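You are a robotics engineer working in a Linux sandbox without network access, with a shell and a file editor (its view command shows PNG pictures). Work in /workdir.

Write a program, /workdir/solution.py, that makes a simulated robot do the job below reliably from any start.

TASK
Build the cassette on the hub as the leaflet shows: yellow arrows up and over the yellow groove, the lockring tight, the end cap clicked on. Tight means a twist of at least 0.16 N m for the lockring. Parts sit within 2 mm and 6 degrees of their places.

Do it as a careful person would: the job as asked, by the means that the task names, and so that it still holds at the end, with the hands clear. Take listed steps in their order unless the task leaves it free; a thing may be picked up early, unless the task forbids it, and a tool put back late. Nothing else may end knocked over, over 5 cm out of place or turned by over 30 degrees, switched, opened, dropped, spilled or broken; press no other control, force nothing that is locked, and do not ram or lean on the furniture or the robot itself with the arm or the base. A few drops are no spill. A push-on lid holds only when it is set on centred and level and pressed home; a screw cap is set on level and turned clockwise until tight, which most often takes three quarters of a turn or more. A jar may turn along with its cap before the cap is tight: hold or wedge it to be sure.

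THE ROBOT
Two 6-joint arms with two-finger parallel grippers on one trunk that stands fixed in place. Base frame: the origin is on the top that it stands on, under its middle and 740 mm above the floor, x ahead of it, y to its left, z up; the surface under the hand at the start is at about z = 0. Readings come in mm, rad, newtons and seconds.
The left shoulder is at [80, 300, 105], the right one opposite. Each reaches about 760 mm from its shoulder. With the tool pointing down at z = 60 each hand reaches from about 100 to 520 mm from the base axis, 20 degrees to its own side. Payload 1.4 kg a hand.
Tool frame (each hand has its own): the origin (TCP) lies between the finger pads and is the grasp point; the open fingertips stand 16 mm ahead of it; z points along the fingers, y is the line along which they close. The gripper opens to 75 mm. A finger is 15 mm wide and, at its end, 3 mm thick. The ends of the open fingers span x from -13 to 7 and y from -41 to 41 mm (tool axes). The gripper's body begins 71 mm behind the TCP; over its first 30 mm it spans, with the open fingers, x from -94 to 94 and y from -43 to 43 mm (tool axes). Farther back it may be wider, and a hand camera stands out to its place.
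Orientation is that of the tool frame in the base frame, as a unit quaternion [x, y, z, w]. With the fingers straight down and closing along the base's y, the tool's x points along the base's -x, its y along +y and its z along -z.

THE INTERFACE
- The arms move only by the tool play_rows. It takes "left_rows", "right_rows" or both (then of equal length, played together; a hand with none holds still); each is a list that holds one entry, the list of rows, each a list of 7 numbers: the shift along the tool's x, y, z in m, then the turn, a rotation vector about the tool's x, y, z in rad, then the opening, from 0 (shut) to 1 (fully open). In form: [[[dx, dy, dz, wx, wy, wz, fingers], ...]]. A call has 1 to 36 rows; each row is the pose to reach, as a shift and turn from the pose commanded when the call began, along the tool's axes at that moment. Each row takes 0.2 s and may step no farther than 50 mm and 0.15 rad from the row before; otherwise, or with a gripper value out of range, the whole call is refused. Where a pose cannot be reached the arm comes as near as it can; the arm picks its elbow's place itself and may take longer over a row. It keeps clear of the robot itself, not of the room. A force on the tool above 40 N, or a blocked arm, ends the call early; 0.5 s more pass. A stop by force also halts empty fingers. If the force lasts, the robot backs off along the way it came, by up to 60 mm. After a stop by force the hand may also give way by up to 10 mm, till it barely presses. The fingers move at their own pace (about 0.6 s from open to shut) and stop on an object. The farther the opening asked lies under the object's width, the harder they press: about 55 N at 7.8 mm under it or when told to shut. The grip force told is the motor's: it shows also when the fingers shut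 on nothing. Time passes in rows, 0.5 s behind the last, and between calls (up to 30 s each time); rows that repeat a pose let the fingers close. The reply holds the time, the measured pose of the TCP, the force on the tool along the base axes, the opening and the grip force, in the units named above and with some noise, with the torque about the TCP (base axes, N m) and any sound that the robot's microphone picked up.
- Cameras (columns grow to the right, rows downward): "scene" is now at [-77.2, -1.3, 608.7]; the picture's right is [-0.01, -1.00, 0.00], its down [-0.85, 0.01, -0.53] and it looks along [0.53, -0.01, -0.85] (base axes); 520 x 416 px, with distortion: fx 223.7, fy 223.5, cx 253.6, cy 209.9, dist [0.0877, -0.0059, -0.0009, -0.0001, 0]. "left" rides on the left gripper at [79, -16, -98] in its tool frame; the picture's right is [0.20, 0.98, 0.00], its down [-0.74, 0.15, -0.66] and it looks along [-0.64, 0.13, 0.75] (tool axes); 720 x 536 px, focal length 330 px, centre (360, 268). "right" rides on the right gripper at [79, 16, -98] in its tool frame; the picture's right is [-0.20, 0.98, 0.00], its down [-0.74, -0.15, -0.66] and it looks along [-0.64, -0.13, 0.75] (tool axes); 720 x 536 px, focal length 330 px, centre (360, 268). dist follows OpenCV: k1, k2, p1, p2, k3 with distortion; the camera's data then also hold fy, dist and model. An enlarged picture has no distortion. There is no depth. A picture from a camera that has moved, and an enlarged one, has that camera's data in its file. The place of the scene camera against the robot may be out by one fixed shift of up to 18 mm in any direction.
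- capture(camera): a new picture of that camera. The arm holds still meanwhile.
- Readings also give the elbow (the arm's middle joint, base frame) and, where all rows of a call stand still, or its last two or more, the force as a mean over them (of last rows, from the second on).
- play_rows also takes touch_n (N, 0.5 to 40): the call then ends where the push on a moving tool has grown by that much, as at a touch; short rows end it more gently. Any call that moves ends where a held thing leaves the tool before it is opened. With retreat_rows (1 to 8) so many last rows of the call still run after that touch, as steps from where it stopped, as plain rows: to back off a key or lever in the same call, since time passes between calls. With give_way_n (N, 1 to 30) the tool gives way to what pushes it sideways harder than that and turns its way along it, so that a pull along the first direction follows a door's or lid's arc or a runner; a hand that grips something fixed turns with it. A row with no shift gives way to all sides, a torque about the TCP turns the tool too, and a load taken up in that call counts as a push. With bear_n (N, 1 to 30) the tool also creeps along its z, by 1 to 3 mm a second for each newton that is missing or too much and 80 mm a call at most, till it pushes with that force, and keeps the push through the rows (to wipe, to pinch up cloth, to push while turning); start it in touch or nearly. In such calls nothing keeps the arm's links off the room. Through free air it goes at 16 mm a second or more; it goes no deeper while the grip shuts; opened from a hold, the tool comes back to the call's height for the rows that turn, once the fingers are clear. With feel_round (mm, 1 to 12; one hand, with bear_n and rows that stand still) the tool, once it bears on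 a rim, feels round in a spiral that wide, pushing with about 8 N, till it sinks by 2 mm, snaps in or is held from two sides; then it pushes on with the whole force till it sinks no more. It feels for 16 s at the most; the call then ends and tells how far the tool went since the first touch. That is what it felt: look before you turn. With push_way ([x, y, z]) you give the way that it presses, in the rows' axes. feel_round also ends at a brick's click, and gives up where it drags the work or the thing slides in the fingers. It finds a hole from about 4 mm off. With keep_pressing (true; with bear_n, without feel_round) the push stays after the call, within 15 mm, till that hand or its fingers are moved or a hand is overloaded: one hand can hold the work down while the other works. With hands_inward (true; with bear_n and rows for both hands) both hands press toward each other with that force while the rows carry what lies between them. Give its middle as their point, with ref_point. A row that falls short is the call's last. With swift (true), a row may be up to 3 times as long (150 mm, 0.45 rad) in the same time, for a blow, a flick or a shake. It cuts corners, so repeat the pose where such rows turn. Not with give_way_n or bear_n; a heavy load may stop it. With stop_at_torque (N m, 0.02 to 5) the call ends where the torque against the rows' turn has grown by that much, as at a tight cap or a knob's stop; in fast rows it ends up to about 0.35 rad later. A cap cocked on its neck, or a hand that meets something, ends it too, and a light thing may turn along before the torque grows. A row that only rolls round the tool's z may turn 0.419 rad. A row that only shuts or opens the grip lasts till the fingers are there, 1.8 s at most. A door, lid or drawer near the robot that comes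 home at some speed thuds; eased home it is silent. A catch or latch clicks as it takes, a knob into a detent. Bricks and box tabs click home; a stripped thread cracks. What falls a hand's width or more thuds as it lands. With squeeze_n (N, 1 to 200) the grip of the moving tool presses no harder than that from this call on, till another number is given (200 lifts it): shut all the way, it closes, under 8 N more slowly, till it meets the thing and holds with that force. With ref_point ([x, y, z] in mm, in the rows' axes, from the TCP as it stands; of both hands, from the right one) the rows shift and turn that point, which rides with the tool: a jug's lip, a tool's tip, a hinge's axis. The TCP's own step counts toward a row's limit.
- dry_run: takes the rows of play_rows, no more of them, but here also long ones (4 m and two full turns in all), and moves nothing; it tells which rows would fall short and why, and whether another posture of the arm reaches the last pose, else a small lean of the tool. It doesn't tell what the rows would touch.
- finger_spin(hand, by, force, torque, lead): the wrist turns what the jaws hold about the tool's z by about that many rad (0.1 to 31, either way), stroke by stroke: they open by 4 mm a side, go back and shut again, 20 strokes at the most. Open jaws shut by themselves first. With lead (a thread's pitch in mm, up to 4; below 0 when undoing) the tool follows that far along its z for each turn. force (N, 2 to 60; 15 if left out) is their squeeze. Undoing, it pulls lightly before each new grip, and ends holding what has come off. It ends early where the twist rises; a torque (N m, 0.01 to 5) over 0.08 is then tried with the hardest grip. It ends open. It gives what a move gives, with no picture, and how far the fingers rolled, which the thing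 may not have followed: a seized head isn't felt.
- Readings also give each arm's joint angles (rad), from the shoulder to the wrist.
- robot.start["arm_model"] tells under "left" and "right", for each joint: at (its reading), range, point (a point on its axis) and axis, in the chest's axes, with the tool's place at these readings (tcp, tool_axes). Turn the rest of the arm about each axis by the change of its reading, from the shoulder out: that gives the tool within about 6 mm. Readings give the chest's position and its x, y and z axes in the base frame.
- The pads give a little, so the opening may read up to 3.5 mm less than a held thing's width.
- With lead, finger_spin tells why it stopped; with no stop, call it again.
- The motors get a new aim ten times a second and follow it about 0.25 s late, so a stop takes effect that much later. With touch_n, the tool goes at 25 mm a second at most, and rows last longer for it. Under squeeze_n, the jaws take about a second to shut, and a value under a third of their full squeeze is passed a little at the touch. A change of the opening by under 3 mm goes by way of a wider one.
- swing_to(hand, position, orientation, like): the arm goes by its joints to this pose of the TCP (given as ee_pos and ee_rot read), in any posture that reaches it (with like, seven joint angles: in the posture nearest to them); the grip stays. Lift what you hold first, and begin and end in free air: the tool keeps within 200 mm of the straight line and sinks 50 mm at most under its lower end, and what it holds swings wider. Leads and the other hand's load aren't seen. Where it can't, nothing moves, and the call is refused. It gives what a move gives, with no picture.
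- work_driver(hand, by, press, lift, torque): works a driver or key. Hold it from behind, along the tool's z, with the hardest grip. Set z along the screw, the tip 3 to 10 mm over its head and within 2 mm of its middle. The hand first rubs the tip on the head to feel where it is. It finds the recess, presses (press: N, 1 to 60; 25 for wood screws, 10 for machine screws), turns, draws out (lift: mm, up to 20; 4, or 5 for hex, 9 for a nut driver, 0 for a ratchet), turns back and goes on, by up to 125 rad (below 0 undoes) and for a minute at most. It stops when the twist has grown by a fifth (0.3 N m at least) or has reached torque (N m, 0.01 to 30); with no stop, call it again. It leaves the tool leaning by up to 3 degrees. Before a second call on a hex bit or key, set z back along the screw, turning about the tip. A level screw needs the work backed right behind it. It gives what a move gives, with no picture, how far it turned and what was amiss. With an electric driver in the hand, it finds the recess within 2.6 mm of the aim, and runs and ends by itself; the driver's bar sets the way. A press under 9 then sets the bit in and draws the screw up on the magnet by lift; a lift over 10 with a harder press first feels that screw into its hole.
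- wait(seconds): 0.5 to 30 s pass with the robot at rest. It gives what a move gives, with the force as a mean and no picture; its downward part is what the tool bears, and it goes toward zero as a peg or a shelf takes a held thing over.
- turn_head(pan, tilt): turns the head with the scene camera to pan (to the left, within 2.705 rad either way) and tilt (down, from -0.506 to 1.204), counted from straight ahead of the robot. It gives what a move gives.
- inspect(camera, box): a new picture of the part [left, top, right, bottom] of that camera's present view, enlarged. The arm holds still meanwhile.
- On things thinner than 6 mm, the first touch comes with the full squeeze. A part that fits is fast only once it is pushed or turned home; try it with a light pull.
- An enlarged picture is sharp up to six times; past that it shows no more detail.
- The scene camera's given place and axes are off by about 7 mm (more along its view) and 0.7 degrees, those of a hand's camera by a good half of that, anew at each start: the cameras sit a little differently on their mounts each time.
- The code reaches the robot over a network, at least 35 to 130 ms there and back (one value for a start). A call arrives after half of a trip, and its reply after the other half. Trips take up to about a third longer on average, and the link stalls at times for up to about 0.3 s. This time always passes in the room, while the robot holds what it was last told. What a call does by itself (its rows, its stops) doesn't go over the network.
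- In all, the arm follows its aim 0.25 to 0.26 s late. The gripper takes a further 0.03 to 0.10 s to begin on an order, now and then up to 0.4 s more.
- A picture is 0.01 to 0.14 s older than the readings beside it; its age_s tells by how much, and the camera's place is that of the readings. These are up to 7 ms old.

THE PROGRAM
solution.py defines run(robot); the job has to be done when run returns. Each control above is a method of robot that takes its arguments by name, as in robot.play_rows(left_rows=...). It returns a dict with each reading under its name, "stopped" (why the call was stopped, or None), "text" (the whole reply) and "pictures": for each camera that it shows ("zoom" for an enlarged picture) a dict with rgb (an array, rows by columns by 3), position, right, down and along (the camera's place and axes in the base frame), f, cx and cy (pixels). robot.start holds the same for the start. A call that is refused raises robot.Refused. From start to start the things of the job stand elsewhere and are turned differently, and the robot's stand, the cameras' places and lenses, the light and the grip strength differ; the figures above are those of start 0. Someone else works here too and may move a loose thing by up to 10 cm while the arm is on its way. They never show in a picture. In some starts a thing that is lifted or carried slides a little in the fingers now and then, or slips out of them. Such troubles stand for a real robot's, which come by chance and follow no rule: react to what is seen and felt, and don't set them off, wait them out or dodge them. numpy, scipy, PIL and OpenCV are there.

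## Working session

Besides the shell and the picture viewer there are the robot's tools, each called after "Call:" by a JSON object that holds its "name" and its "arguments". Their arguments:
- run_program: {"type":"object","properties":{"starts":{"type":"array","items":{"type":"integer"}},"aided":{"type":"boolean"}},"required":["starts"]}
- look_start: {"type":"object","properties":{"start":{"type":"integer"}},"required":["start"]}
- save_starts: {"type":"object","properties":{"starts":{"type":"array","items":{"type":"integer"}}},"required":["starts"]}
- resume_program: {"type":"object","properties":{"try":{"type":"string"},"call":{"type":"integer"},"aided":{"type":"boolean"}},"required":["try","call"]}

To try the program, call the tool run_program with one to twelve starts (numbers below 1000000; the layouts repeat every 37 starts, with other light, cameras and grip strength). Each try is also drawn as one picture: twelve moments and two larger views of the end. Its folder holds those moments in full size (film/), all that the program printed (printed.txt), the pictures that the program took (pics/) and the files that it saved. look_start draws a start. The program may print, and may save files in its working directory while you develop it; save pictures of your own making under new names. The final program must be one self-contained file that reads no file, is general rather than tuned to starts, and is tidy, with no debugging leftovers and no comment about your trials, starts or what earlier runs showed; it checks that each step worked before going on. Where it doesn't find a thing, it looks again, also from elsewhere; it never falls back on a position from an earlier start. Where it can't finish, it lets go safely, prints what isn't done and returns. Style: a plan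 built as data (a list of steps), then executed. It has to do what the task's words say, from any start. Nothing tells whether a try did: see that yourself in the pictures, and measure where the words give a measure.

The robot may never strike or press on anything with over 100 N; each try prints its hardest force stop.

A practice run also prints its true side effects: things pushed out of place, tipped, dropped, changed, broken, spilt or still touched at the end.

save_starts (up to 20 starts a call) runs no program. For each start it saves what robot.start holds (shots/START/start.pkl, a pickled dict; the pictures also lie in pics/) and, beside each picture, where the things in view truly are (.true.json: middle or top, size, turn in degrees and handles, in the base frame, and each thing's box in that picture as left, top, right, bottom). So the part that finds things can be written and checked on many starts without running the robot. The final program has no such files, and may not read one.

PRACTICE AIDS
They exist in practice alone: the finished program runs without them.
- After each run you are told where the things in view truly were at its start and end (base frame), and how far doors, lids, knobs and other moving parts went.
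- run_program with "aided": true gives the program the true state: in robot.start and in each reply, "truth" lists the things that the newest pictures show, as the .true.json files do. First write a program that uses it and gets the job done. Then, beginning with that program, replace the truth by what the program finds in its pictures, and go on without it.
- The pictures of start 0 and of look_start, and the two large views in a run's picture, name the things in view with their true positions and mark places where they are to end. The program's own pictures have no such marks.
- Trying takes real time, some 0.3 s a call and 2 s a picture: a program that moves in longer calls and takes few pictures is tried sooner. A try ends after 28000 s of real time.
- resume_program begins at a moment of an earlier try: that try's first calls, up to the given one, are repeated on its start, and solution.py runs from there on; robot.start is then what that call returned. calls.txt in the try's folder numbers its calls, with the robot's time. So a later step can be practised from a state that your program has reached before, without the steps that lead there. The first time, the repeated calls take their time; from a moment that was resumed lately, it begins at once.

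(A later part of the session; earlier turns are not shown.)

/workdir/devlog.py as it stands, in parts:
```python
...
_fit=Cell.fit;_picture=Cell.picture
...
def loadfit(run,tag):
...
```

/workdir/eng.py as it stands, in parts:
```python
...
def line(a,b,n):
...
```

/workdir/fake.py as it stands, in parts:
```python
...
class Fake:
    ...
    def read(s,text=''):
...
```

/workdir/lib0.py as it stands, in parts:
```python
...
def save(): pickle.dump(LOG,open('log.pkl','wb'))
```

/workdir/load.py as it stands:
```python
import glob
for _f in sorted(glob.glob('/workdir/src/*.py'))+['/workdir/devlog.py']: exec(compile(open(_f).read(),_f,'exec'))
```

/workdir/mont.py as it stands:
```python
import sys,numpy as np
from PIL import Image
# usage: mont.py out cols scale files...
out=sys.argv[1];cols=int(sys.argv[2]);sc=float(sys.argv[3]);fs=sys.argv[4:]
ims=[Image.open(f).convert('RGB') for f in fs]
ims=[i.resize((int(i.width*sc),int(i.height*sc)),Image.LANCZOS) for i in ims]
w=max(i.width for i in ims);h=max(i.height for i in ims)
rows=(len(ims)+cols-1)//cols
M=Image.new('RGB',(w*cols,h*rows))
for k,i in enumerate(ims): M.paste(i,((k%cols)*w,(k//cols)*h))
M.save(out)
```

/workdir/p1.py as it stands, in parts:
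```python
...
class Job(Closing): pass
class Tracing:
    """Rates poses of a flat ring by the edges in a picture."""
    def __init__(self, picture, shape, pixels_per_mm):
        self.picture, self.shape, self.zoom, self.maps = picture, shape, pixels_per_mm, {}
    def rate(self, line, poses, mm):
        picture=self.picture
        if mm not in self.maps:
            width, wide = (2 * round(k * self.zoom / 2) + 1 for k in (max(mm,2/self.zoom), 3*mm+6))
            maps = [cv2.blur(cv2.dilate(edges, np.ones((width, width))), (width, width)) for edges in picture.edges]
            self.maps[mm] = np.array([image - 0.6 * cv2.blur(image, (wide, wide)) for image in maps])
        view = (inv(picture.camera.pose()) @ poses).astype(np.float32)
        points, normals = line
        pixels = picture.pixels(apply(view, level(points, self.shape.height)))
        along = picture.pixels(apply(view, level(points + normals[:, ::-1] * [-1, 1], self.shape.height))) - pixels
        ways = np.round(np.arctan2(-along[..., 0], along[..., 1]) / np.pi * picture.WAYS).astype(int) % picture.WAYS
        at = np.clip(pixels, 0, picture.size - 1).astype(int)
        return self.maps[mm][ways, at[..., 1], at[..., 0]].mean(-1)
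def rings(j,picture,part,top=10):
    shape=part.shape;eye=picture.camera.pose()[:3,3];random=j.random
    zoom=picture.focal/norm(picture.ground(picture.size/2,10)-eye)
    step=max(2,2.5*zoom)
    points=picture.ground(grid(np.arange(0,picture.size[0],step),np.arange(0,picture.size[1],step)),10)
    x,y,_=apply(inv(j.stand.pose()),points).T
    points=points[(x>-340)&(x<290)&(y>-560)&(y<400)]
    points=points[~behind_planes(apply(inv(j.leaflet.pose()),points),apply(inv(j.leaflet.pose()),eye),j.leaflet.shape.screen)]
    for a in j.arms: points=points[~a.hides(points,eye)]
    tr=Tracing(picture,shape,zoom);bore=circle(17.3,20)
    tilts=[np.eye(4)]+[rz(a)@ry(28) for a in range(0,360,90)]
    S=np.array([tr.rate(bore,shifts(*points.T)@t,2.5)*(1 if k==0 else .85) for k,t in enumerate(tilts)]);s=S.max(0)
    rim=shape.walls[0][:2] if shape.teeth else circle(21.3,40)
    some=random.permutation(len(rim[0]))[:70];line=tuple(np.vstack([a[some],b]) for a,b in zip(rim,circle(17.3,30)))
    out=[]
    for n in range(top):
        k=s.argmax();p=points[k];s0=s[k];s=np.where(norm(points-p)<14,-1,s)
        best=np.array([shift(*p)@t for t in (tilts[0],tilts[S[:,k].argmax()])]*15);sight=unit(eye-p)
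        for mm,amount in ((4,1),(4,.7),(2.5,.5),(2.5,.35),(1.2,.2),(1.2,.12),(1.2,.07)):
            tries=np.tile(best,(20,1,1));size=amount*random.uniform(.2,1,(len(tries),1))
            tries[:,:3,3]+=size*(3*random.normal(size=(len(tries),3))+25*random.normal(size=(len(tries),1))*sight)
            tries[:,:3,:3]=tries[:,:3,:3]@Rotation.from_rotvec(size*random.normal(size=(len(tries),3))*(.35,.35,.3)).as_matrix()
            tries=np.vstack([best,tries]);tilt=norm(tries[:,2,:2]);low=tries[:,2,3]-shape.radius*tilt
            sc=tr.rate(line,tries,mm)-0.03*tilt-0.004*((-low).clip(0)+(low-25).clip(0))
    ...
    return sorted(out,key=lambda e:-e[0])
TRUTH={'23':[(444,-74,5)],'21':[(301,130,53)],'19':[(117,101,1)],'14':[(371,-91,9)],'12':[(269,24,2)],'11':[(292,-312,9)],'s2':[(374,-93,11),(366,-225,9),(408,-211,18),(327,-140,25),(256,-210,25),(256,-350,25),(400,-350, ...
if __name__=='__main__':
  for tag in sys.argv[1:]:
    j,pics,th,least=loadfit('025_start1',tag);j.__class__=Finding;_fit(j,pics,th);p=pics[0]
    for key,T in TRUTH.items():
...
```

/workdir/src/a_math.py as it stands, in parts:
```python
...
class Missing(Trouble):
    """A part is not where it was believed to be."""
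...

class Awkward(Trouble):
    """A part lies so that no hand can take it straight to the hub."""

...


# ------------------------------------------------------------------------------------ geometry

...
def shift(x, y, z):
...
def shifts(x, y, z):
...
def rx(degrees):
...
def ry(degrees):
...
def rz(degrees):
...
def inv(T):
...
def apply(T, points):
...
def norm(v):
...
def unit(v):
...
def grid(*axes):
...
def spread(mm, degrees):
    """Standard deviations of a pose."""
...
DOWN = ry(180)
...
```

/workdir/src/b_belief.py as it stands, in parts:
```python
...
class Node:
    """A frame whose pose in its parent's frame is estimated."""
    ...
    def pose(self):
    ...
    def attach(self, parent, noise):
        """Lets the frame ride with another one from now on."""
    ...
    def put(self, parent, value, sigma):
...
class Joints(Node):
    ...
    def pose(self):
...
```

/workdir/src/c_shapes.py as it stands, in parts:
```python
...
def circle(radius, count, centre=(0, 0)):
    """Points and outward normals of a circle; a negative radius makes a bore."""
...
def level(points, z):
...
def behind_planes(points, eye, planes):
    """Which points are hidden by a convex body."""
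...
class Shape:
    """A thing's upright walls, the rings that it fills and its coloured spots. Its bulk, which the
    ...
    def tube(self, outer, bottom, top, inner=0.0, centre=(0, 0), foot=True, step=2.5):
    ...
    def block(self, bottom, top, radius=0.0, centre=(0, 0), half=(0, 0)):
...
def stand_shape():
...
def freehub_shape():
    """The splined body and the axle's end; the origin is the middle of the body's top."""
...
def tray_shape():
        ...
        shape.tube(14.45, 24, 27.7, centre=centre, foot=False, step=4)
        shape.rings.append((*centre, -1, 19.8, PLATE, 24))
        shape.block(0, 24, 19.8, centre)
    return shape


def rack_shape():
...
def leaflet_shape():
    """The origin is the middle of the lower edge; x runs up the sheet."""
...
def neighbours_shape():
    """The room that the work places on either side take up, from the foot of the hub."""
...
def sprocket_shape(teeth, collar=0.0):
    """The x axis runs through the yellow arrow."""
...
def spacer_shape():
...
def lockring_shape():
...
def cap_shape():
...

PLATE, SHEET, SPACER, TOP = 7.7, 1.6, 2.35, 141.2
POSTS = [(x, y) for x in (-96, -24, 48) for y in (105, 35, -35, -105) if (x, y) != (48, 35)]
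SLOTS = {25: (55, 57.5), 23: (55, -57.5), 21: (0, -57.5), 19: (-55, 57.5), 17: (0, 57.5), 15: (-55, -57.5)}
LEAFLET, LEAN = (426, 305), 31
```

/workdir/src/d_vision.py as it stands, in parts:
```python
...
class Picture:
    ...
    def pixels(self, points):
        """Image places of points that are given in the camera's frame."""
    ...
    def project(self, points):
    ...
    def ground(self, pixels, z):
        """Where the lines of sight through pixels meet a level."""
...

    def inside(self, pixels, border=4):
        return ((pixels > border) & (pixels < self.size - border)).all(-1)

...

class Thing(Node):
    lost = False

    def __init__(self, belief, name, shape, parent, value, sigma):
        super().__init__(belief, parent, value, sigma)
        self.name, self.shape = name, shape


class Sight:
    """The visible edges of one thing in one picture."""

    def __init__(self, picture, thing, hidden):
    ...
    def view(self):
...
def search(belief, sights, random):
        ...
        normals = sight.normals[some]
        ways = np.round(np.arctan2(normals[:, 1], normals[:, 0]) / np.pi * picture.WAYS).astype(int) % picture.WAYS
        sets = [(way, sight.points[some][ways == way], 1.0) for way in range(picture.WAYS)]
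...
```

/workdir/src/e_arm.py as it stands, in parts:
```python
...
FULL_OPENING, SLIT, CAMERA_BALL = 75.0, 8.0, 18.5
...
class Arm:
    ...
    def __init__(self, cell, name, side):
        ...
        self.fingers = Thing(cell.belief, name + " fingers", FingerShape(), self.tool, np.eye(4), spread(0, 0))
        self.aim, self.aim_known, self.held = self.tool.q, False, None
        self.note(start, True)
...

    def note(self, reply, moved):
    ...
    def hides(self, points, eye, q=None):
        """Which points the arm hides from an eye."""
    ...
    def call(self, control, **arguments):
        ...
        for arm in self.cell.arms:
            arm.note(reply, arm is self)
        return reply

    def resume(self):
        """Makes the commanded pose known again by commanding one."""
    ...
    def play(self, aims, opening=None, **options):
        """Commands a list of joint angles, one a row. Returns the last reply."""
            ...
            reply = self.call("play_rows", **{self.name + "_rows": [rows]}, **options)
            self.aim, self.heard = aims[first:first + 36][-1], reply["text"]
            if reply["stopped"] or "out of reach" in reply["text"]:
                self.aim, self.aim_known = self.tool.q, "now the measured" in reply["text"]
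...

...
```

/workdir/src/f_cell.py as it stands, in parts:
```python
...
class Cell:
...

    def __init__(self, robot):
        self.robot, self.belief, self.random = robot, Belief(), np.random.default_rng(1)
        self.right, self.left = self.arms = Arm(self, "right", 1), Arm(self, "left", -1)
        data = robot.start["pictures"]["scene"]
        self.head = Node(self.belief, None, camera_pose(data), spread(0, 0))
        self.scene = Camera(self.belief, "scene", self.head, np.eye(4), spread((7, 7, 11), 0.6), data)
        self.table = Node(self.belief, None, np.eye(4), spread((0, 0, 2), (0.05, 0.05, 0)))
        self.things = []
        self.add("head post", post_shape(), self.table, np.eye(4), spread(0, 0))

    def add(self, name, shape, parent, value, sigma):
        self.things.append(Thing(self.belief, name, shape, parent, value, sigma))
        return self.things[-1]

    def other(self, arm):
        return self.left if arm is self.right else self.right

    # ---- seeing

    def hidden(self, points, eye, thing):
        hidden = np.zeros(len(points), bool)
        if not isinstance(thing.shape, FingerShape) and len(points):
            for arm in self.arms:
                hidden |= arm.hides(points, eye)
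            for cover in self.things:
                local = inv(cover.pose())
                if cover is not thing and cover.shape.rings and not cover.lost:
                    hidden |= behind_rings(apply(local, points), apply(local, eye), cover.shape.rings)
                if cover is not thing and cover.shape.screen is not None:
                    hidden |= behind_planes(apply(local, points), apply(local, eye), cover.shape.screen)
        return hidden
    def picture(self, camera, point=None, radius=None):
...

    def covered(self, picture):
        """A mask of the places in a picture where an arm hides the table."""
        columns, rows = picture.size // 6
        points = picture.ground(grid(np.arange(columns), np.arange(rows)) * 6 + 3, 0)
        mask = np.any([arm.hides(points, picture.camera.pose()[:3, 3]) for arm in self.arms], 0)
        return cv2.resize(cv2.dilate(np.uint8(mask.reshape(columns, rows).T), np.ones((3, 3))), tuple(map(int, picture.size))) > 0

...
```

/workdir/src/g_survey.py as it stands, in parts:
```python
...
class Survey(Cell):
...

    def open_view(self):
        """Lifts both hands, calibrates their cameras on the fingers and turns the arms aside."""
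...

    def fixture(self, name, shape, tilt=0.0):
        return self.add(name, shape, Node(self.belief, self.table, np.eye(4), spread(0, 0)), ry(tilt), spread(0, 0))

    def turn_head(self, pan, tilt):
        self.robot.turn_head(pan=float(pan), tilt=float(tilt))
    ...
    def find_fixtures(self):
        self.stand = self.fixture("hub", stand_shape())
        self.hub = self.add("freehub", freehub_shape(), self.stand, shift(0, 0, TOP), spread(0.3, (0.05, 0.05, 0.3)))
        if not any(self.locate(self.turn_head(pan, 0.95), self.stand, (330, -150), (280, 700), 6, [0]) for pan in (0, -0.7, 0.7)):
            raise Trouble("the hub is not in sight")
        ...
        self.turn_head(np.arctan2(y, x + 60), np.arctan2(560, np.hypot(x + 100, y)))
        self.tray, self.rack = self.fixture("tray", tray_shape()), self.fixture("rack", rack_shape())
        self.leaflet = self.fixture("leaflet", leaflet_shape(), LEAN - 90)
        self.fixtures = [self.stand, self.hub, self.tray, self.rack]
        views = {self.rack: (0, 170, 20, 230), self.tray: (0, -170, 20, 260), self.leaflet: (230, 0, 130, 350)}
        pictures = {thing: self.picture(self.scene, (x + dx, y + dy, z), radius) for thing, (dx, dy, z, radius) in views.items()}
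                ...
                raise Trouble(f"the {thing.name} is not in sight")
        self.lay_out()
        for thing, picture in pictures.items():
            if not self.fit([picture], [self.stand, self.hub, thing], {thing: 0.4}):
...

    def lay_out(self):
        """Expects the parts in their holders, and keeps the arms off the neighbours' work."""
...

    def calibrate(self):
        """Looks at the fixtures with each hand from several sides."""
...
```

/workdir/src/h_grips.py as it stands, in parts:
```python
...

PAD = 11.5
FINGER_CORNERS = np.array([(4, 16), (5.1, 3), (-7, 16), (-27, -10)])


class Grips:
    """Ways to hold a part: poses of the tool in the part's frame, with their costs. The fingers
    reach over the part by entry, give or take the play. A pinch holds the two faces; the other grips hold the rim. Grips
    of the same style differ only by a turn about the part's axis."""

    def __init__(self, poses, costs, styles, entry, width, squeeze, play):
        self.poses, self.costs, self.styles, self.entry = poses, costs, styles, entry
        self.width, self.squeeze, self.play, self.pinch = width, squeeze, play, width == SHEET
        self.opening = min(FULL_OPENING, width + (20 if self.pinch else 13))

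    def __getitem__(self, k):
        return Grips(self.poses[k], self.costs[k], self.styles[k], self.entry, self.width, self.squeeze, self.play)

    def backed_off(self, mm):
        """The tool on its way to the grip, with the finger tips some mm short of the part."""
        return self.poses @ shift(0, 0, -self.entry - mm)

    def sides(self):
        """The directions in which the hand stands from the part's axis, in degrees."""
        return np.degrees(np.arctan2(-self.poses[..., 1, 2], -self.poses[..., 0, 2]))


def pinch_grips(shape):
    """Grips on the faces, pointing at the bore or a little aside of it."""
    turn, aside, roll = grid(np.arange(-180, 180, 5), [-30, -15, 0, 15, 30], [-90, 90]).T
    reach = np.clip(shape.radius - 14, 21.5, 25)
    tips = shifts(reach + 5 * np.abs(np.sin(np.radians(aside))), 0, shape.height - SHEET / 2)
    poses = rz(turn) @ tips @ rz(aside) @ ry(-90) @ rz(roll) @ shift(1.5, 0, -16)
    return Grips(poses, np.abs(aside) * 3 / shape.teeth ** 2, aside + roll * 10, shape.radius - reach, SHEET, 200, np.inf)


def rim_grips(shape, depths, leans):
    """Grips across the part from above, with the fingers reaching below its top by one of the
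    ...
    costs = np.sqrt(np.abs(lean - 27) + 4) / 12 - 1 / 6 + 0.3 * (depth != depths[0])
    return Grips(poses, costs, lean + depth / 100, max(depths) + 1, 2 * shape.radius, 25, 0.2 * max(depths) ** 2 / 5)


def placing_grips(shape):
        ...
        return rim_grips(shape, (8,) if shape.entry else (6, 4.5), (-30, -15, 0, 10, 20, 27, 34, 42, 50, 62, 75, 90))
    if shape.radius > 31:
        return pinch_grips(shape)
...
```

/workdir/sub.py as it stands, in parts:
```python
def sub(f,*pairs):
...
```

```bash
cd /workdir; python - <<'EOF'
exec(open('sub.py').read())
sub('p1.py',"for edges in picture.edges]","for edges in self.edges]",
"    tr=Tracing(picture,shape,zoom);bore","""    tr=Tracing(picture,shape,zoom)
    if not hasattr(picture,'left'):
        picture.left=[e.copy() for e in picture.edges]
        for thing in j.things:
            if thing.shape.walls and not thing.lost:
                sight=Sight(picture,thing,j.hidden)
                for pixel,normal in zip(picture.pixels(apply(sight.view(),sight.points)),sight.normals):
                    ends=[tuple(map(int,pixel+k*zoom*normal[::-1]*[-1,1])) for k in(-2,2)]
                    way=round(np.arctan2(normal[1],normal[0])/np.pi*6)
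                    for k in(-1,0,1): cv2.line(picture.left[(way+k)%6],*ends,0,round(2+1.2*zoom))
        cv2.imwrite('/tmp/e_%d.png'%picture.n,np.hstack([picture.rgb[...,1],np.max(picture.left,0)*255]))
    tr.edges=picture.left;bore""","(y<400)","(y<350)",
"_fit(j,pics,th);p=pics[0]","""p=pics[0];j.parts['15'].lost=False
    feet=Shape()
    for c in POSTS: feet.tube(19.8,PLATE,24,centre=c)
    j.add('feet',feet,j.tray,np.eye(4),spread(0,0));_fit(j,pics,th)""","'11':[(292,-312,9)]","'11':[(292,-324,9)]")
EOF
python p1.py 0279 0280 0291 0293; python mont.py /tmp/m1.png 1 1.0 /tmp/e_280.png /tmp/e_291.png
```

```text
0279 23 [0]  0.40/0.32 0.31/0.31 0.26/0.33 0.22/0.31 2.3s
0279 21 [0]  0.40/0.32 0.30/0.33 0.28/0.31 0.24/0.44 1.9s
0279 19 []  0.39/0.32 0.35/0.33 0.31/0.44 0.31/0.31 1.7s
0279 14 [0]  *0:0.42/0.42(z9 t4) 0.40/0.33 0.39/0.51 0.38/0.32 1.8s
0279 12 [0]  *0:0.55/0.51(z6 t0) 0.43/0.33 0.41/0.34 0.38/0.32 1.8s
0279 11 []  0.46/0.51 0.46/0.33 0.43/0.31 0.40/0.34 2.3s
0279 s2 [0, 1, 2, 3, 4]  *2:0.45/0.44(z16 t24) 0.42/0.31 *0:0.40/0.42(z18 t11) 0.38/0.52 0.37/0.30 0.36/0.32 *1:0.35/0.41(z12 t9) 0.35/0.39 1.6s
0280 23 [0]  0.40/0.30 0.33/0.31 0.26/0.27 0.23/0.28 2.0s
0280 21 []  0.40/0.30 0.32/0.31 0.27/0.27 0.23/0.44 1.8s
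0280 19 []  0.44/0.30 0.34/0.31 0.28/0.44 0.28/0.28 1.5s
0280 14 [0]  0.44/0.30 *0:0.42/0.44(z21 t7) 0.40/0.31 0.33/0.51 1.8s
0280 12 []  0.43/0.32 0.40/0.52 0.38/0.27 0.34/0.43 2.4s
0280 11 [0]  0.47/0.52 0.44/0.32 0.36/0.27 0.34/0.29 2.2s
0280 s2 [0, 1, 2, 3, 4, 5, 6]  0.49/0.31 *2:0.46/0.42(z33 t25) 0.43/0.52 0.42/0.28 *0:0.40/0.43(z8 t8) *1:0.36/0.38(z11 t13) 0.31/0.31 0.28/0.29 1.4s
0291 23 []  0.34/0.24 0.20/0.58 0.17/0.47 0.15/0.32 1.8s
0291 21 []  0.40/0.24 0.21/0.58 0.19/0.47 0.15/0.32 1.5s
0291 19 []  0.40/0.24 0.27/0.25 0.19/0.58 0.19/0.47 1.8s
0291 14 []  0.40/0.24 0.32/0.58 0.20/0.47 0.19/0.25 2.1s
0291 12 []  0.56/0.24 0.45/0.55 0.39/0.23 0.22/0.23 1.4s
0291 11 [0]  0.59/0.55 0.38/0.23 0.21/0.23 0.20/0.45 1.5s
0291 s2 [1, 4, 5, 6]  0.41/0.57 *1:0.40/0.45(z12 t4) *4:0.35/0.34(z29 t5) 0.30/0.26 *5:0.25/0.24(z14 t43) 0.23/0.23 0.23/0.27 0.18/0.40 1.8s
0293 23 [0]  0.43/0.30 0.35/0.37 0.34/0.36 0.23/0.30 2.3s
0293 21 []  0.41/0.37 0.35/0.36 0.26/0.30 0.24/0.49 1.5s
0293 19 []  0.43/0.30 0.36/0.37 0.35/0.36 0.27/0.49 1.7s
0293 14 [0]  *0:0.49/0.49(z8 t1) 0.46/0.37 0.44/0.30 0.36/0.36 1.4s
0293 12 []  0.51/0.29 0.47/0.36 0.41/0.48 0.38/0.34 1.5s
0293 11 [0]  0.51/0.29 0.47/0.36 0.38/0.34 0.35/0.38 2.1s
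0293 s2 [0, 1, 2, 3, 4, 5, 6]  0.47/0.35 *2:0.45/0.44(z20 t23) *0:0.43/0.47(z16 t4) *1:0.39/0.44(z7 t15) 0.37/0.33 0.33/0.31 0.30/0.34 0.29/0.29 1.2s[ WARN:0@1.843] global loadsave.cpp:1063 imwrite_ Unsupported depth image for selected encoder is fallbacked to CV_8U.
```

View /tmp/m1.png

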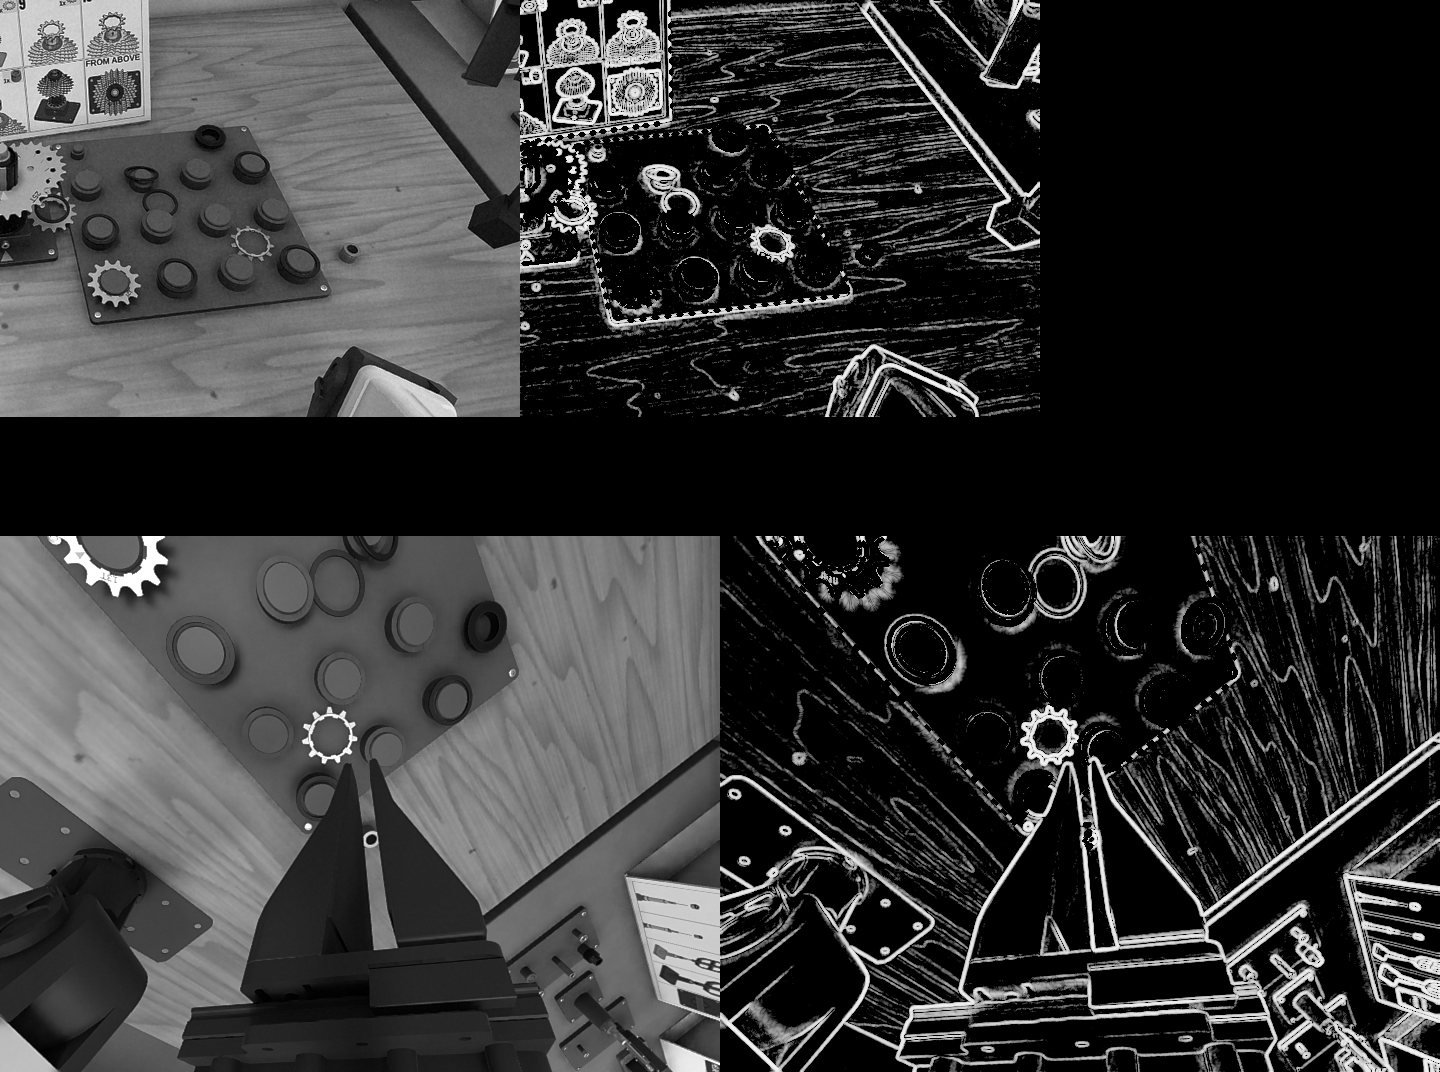

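```bash
cd /workdir; grep -h "left the tool" runs/02[2-5]_start*/dev.txt | cut -c1-220 | head; grep -h "heard" runs/023_start1/dev.txt | cut -c1-200| sort | uniq | head -8; cat > /tmp/q.py <<'EOF'
exec(open('load.py').read())
class Job(Closing): pass
ims=[]
for tag in('0293','0288','0287','0280'):
    j,pics,th,least=loadfit('025_start1',tag);p=pics[0];_fit(j,pics,th);im=cv2.resize(p.rgb,None,fx=3,fy=3,interpolation=cv2.INTER_CUBIC)
    for c,r,z in(((48,35),14,PLATE),((48,35),14,17),((48,35),11,22),((104,105),9,PLATE),((104,105),9,14),((104,105),6.5,20)):
        for u,v in p.project(apply(j.tray.pose(),level(circle(r,16,c)[0],z)))*3: cv2.circle(im,(int(u),int(v)),1,(0,255,0),-1)
    u,v=(p.project(apply(j.tray.pose(),(76,70,10)))*3).astype(int);im=np.pad(im,((400,400),(400,400),(0,0)));ims.append(np.clip(im[v+200:v+600,u+200:u+600]*1.5,0,255).astype(np.uint8))
Image.fromarray(np.hstack(ims)).save('/tmp/m1.png')
EOF
python /tmp/q.py
```

```text
728 STOPPED play_rows stopped in row 1 (right hand): the held thing left the tool; the commanded pose is now the measured one
728   text: stopped in row 1 (right hand): the held thing left the tool; the commanded pose is now the measured one
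728 HEARD ['stopped in row 1 (right hand): the held thing left the tool; the commanded pose is now the measured one'] T [-0.08 -0.06  0.08]
741 STOPPED play_rows stopped in row 9 (right hand): the held thing left the tool; the commanded pose is now the measured one
741   text: stopped in row 9 (right hand): the held thing left the tool; the commanded pose is now the measured one
766 STOPPED play_rows stopped in row 4 (right hand): the held thing left the tool; the commanded pose is now the measured one
766   text: stopped in row 4 (right hand): the held thing left the tool; the commanded pose is now the measured one
746 STOPPED play_rows stopped in row 2 (right hand): the held thing left the tool; the commanded pose is now the measured one
746   text: stopped in row 2 (right hand): the held thing left the tool; the commanded pose is now the measured one
798   text: heard: snap
798 HEARD ['heard: snap'] T [ 0.11 -0.08  0.  ]
```

View /tmp/m1.png

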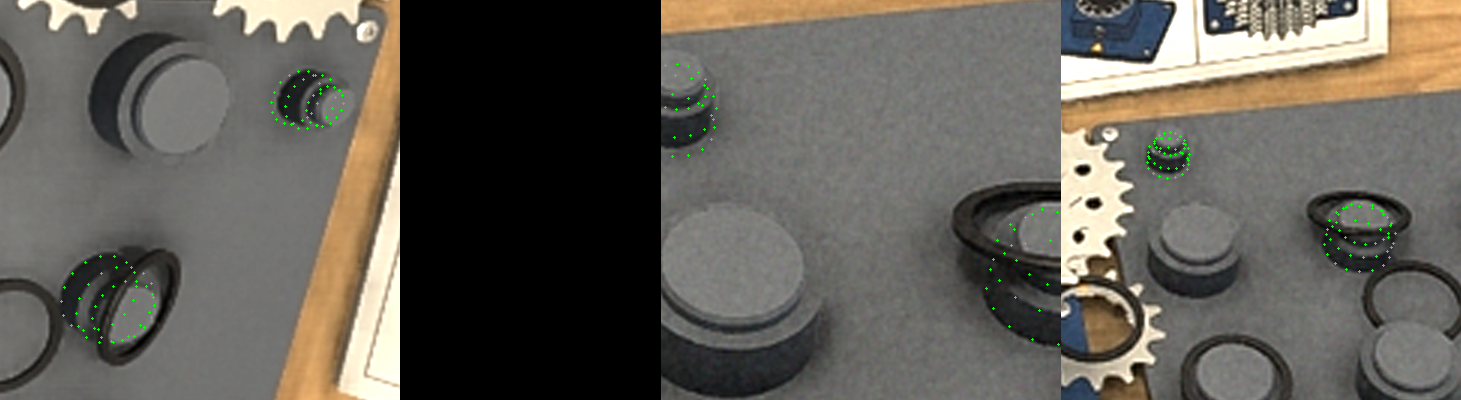

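```bash
cd /workdir; cp -r src old/src_ctx7; python - <<'EOF'
exec(open('sub.py').read())
# ---- a_math
swap('src/a_math.py','class Awkward','# ------------------------------------------------------------------------------------ geometry','')
# ---- shapes
sub('src/c_shapes.py',"""        shape.rings.append((*centre, -1, 19.8, PLATE, 24))
        shape.block(0, 24, 19.8, centre)
    return shape
""","""        shape.block(0, 24, 19.8, centre).block(24, 27.7, 14.5, centre)
    return shape.block(0, 18, 14, (48, 35)).block(18, 23, 11, (48, 35)).block(0, 21, 8, (106, 105))


def post_feet_shape():
    shape = Shape()
    for centre in POSTS:
        shape.tube(19.8, PLATE, 24, centre=centre)
    return shape.tube(14, PLATE, 17, centre=(48, 35))
""")
# ---- vision
sub('src/d_vision.py',"""class Thing(Node):
    lost = False

    def __init__(self, belief, name, shape, parent, value, sigma):
        super().__init__(belief, parent, value, sigma)
        self.name, self.shape = name, shape
""","""class Thing(Node):
    \"\"\"Something with a shape. A sprocket is unread until its arrow has been seen.\"\"\"

    def __init__(self, belief, name, shape, parent, value, sigma):
        super().__init__(belief, parent, value, sigma)
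        self.name, self.shape, self.lost, self.unread = name, shape, False, bool(shape.teeth)

    def turn_over(self, sigma):
        \"\"\"Supposes that a sprocket lies the other way up.\"\"\"
        self.put(self.parent, self.value @ shift(0, 0, 2 * self.shape.height - SHEET) @ rx(180), sigma)
""")
open('src/d_vision.py','a').write('''

class Tracing:
    """The edges in a picture that no known thing accounts for, near a point. Sprockets and spacers
    that lie anyhow are matched against them."""

    def __init__(self, picture, point, covered, sights):
        self.picture, self.maps = picture, {}
        self.zoom = picture.focal / norm(point - picture.camera.pose()[:3, 3])
        self.edges = [edges * ~covered for edges in picture.edges]
        for sight in sights:
            for pixel, normal in zip(picture.pixels(apply(sight.view(), sight.points)), sight.normals):
                ends = [tuple(map(int, pixel + k * self.zoom * normal[::-1] * [-1, 1])) for k in (-2, 2)]
                for way in picture.way(normal) + np.arange(-1, 2):
                    cv2.line(self.edges[way % picture.WAYS], *ends, 0, round(2 + self.zoom))

    def rate(self, line, poses, mm):
        """How well a line in the plane of each pose lies on edges, give or take some mm."""
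        picture, (points, normals) = self.picture, line
        if mm not in self.maps:
            near, wide = ((2 * round(width / 2) + 1,) * 2 for width in (max(mm * self.zoom, 2), (3 * mm + 6) * self.zoom))
            maps = [cv2.blur(cv2.dilate(edges, np.ones(near)), near) for edges in self.edges]
            self.maps[mm] = np.array([image - 0.6 * cv2.blur(image, wide) for image in maps])
        pixels = picture.project(apply(poses, level(points, 0)))
        along = picture.project(apply(poses, level(points + normals[:, ::-1] * [-1, 1], 0))) - pixels
        at = np.clip(pixels, 0, picture.size - 1).astype(int)
        return (self.maps[mm][picture.way(along[..., ::-1] * [1, -1]), at[..., 1], at[..., 0]] * picture.inside(pixels)).mean(-1)


def trace(tracings, shape, seed, random):
    """The score and the pose of the best match of a sprocket or a spacer near a seed pose."""
    rim = shape.walls[0][:2] if shape.teeth else circle(shape.radius, 40)
    some = random.permutation(len(rim[0]))[:70]
    line = [np.vstack([outer[some], inner]) for outer, inner in zip(rim, circle(BORE, 30))]
    best = np.array([seed @ shift(0, 0, shape.height), shift(*seed[:3, 3])] * 15)
    sight = unit(tracings[0].picture.camera.pose()[:3, 3] - seed[:3, 3])
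    for mm, amount in ((4, 1), (4, 0.7), (2.5, 0.5), (2.5, 0.35), (1.2, 0.2), (1.2, 0.12), (1.2, 0.07)):
        tries = np.tile(best, (20, 1, 1))
        noise = amount * random.uniform(0.2, 1, (len(tries), 1)) * random.normal(size=(len(tries), 7))
        tries[:, :3, 3] += 3 * noise[:, :3] + 25 * noise[:, 6:] * sight
        tries[:, :3, :3] = tries[:, :3, :3] @ Rotation.from_rotvec(0.35 * noise[:, 3:6]).as_matrix()
        tries = np.vstack([best, tries])
        scores = sum(tracing.rate(line, tries, mm) for tracing in tracings) - 0.03 * norm(tries[:, 2, :2])
        best = tries[np.argsort(-scores)[:30]]
    return scores.max(), best[0] @ shift(0, 0, -shape.height)
''')
sub('src/d_vision.py',"""    def inside(self, pixels, border=4):""","""    def way(self, normals):
        \"\"\"Which of the edge maps holds edges with these normals.\"\"\"
        return np.round(np.arctan2(normals[..., 1], normals[..., 0]) / np.pi * self.WAYS).astype(int) % self.WAYS

    def inside(self, pixels, border=4):""",
"ways = np.round(np.arctan2(normals[:, 1], normals[:, 0]) / np.pi * picture.WAYS).astype(int) % picture.WAYS","ways = picture.way(normals)")
sub('src/c_shapes.py',"PLATE, SHEET, SPACER, TOP = 7.7, 1.6, 2.35, 141.2","PLATE, SHEET, SPACER, BORE, TOP = 7.7, 1.6, 2.35, 17.3, 141.2")
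# ---- arm
sub('src/e_arm.py',"self.aim, self.aim_known, self.held = self.tool.q, False, None","self.aim, self.aim_known, self.held, self.hold = self.tool.q, False, None, None",
"""            arm.note(reply, arm is self)
""","""            arm.note(reply, arm is self)
        self.cell.sounds += [line for line in reply["text"].splitlines() if line.startswith("heard")]
""",
"""            self.aim, self.heard = aims[first:first + 36][-1], reply["text"]
""","""            self.aim = aims[first:first + 36][-1]
""","""                break
        return reply
""","""                break
        if self.held and "left the tool" in reply["text"]:
            raise Missing(self.disown())
        return reply

    def disown(self):
        \"\"\"Takes the held part as lost where the hand is now.\"\"\"
        part, self.held = self.held, None
        part.attach(self.cell.table, spread(0, 0))
        part.lost = True
        return part
""")
# ---- cell
sub('src/f_cell.py',"self.things = []","self.things, self.sounds = [], []",
"""    def covered(self, picture):
        \"\"\"A mask of the places in a picture where an arm hides the table.\"\"\"
        columns, rows = picture.size // 6
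        points = picture.ground(grid(np.arange(columns), np.arange(rows)) * 6 + 3, 0)
        mask = np.any([arm.hides(points, picture.camera.pose()[:3, 3]) for arm in self.arms], 0)
""","""    def covered(self, picture, height=0.0, screens=()):
        \"\"\"A mask of the places in a picture where an arm or one of some screens hides a level.\"\"\"
        (columns, rows), eye = picture.size // 6, picture.camera.pose()[:3, 3]
        points = picture.ground(grid(np.arange(columns), np.arange(rows)) * 6 + 3, height)
        mask = np.any([arm.hides(points, eye) for arm in self.arms] + [
            behind_planes(apply(inv(thing.pose()), points), apply(inv(thing.pose()), eye), thing.shape.screen) for thing in screens], 0)
""")
# ---- survey
f='src/g_survey.py'
sub(f,"""    def open_view(self):""","""    def __init__(self, robot):
        super().__init__(robot)
        self.stand, self.tray = self.fixture("hub", stand_shape()), self.fixture("tray", tray_shape())
        self.rack, self.leaflet = self.fixture("rack", rack_shape()), self.fixture("leaflet", leaflet_shape(), LEAN - 90)
        self.hub = self.add("freehub", freehub_shape(), self.stand, shift(0, 0, TOP), spread(0.3, (0.05, 0.05, 0.3)))
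        self.fixtures, self.parts = [self.stand, self.hub, self.tray, self.rack], {}
        self.add("feet of the posts", post_feet_shape(), self.tray, np.eye(4), spread(0, 0))
        self.add("next work places", neighbours_shape(), self.stand, np.eye(4), spread(0, 0))
        self.expect_parts()

    def fixture(self, name, shape, tilt=0.0):
        return self.add(name, shape, Node(self.belief, self.table, np.eye(4), spread(0, 0)), ry(tilt), spread(0, 0))

    def expect_parts(self):
        \"\"\"Expects the sprockets and the spacers in their holders; the other parts may lie anywhere.\"\"\"
        for teeth, (x, y) in SLOTS.items():
            shape = sprocket_shape(teeth)
            place = shift(x + SHEET / 2, y, 8.2 + shape.radius) @ ry(-90)
            self.parts[str(teeth)] = self.add(f"{teeth}-tooth sprocket", shape, self.rack, place, spread((0.5, 1, 0.7), (0.3, 1, 2)))
        lying = spread((0.7, 0.7, 0.1), (0.1, 0.1, 3))
        for key, (post, yaw) in ON_TRAY.items():
            shape = sprocket_shape(int(key), SPACER if int(key) < 13 else 0)
            self.parts[key] = self.add(f"{key}-tooth sprocket", shape, self.tray, shift(*post, 24) @ rz(yaw), lying)
        for k, post in enumerate(SPACER_POSTS, 1):
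            self.parts[f"s{k}"] = self.add(f"spacer {k}", spacer_shape(), self.tray, shift(*post, 24), lying * [1, 1, 1, 1, 1, 0])
        for key, shape in (("lockring", lockring_shape()), ("end cap", cap_shape())):
            self.parts[key] = self.add(key, shape, self.table, np.eye(4), spread(0, 0))
            self.parts[key].lost = True

    def open_view(self):""","""    def fixture(self, name, shape, tilt=0.0):
        return self.add(name, shape, Node(self.belief, self.table, np.eye(4), spread(0, 0)), ry(tilt), spread(0, 0))

    def turn_head""","    def turn_head","""        self.stand = self.fixture("hub", stand_shape())
        self.hub = self.add("freehub", freehub_shape(), self.stand, shift(0, 0, TOP), spread(0.3, (0.05, 0.05, 0.3)))
        if not any""","        if not any","""        self.tray, self.rack = self.fixture("tray", tray_shape()), self.fixture("rack", rack_shape())
        self.leaflet = self.fixture("leaflet", leaflet_shape(), LEAN - 90)
        self.fixtures = [self.stand, self.hub, self.tray, self.rack]
        views""","        views","        self.lay_out()\n","")
swap(f,"    def lay_out(self):","    def calibrate(self):","")
# ---- grips
f='src/h_grips.py'
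swap(f,"class Grips:","def pinch_grips",'''class Grips:
    """Ways to hold a part: poses of the tool in the part's frame, with their costs. A pinch holds
    the two faces, the other grips hold edges. The fingers reach over the part by entry, give or take
    the play. Grips of the same style differ only by a turn about the part's axis."""

    def __init__(self, kind, poses, costs, styles, entry, width, play=np.inf):
        self.kind, self.poses, self.costs, self.styles = kind, poses, costs, styles
        self.entry, self.width, self.play, self.pinch = entry, width, play, kind == "pinch"
        self.opening = min(FULL_OPENING, width + (20 if self.pinch else 13))
        self.squeeze = {"pinch": 200, "rim": 25, "edge": 25, "twist": 45}[kind]

    def __getitem__(self, k):
        return Grips(self.kind, self.poses[k], self.costs[k], self.styles[k], self.entry, self.width, self.play)

    def like(self, poses):
        """Grips of the same kind at other poses."""
        return Grips(self.kind, poses, np.zeros(len(poses)), np.zeros(len(poses)), self.entry, self.width, self.play)

    def backed_off(self, mm):
        """The tool on its way to the grip, with the finger tips some mm short of the part."""
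        return self.poses @ shift(0, 0, -self.entry - mm)

    def sides(self):
        """The directions in which the hand stands from the part's axis, in degrees."""
        body = self.poses @ [0, 0, -60, 1]
        return np.degrees(np.arctan2(body[..., 1], body[..., 0]))


''')
sub(f,"reach = np.clip(shape.radius - 14, 21.5, 25)","reach = np.clip(shape.radius - 14, 21.5, 25) if shape.radius > SMALL else 13",
"return Grips(poses, np.abs(aside) * 3 / shape.teeth ** 2, aside + roll * 10, shape.radius - reach, SHEET, 200, np.inf)",
"return Grips(\"pinch\", poses, np.abs(aside) * 3 / (shape.teeth or 11) ** 2, aside + roll * 10, shape.radius - reach, SHEET)",
"def rim_grips(shape, depths, leans):","def rim_grips(shape, depths, leans, kind=\"rim\"):",
"""    return Grips(poses, costs, lean + depth / 100, max(depths) + 1, 2 * shape.radius, 25, 0.2 * max(depths) ** 2 / 5)
""","""    return Grips(kind, poses, costs, lean + depth / 100, max(depths) + 1, 2 * shape.radius, max(depths) ** 2 / 25)


def edge_grips(shape):
    \"\"\"Grips for a sprocket or a spacer that lies flat: one finger tip in the bore, the other one
    outside, between two teeth. The poses end a little above the part.\"\"\"
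    count, outer = shape.teeth or 24, shape.radius - 1.5 * bool(shape.teeth)
    tooth, side, lean = grid(np.arange(count) + 0.5, (-1, 1), (-40, -20, 0, 20, 40)).T
    tips = rz(360 / count * tooth - 90 * side) @ shifts(0, side * (outer + 16.6) / 2, shape.height + 2 + np.abs(lean) / 40)
    poses = tips @ ry(-lean) @ DOWN @ shifts(1.5 - 3.7 * np.sign(lean), 0, -16)
    return Grips("edge", poses, np.abs(lean) / 80, lean + side, 0, outer - 16.6)
""","if shape.radius > 31:","if shape.radius > SMALL:","PAD = 11.5\n","PAD, SMALL = 11.5, 31\n")
EOF
```

```text
(no output)
```

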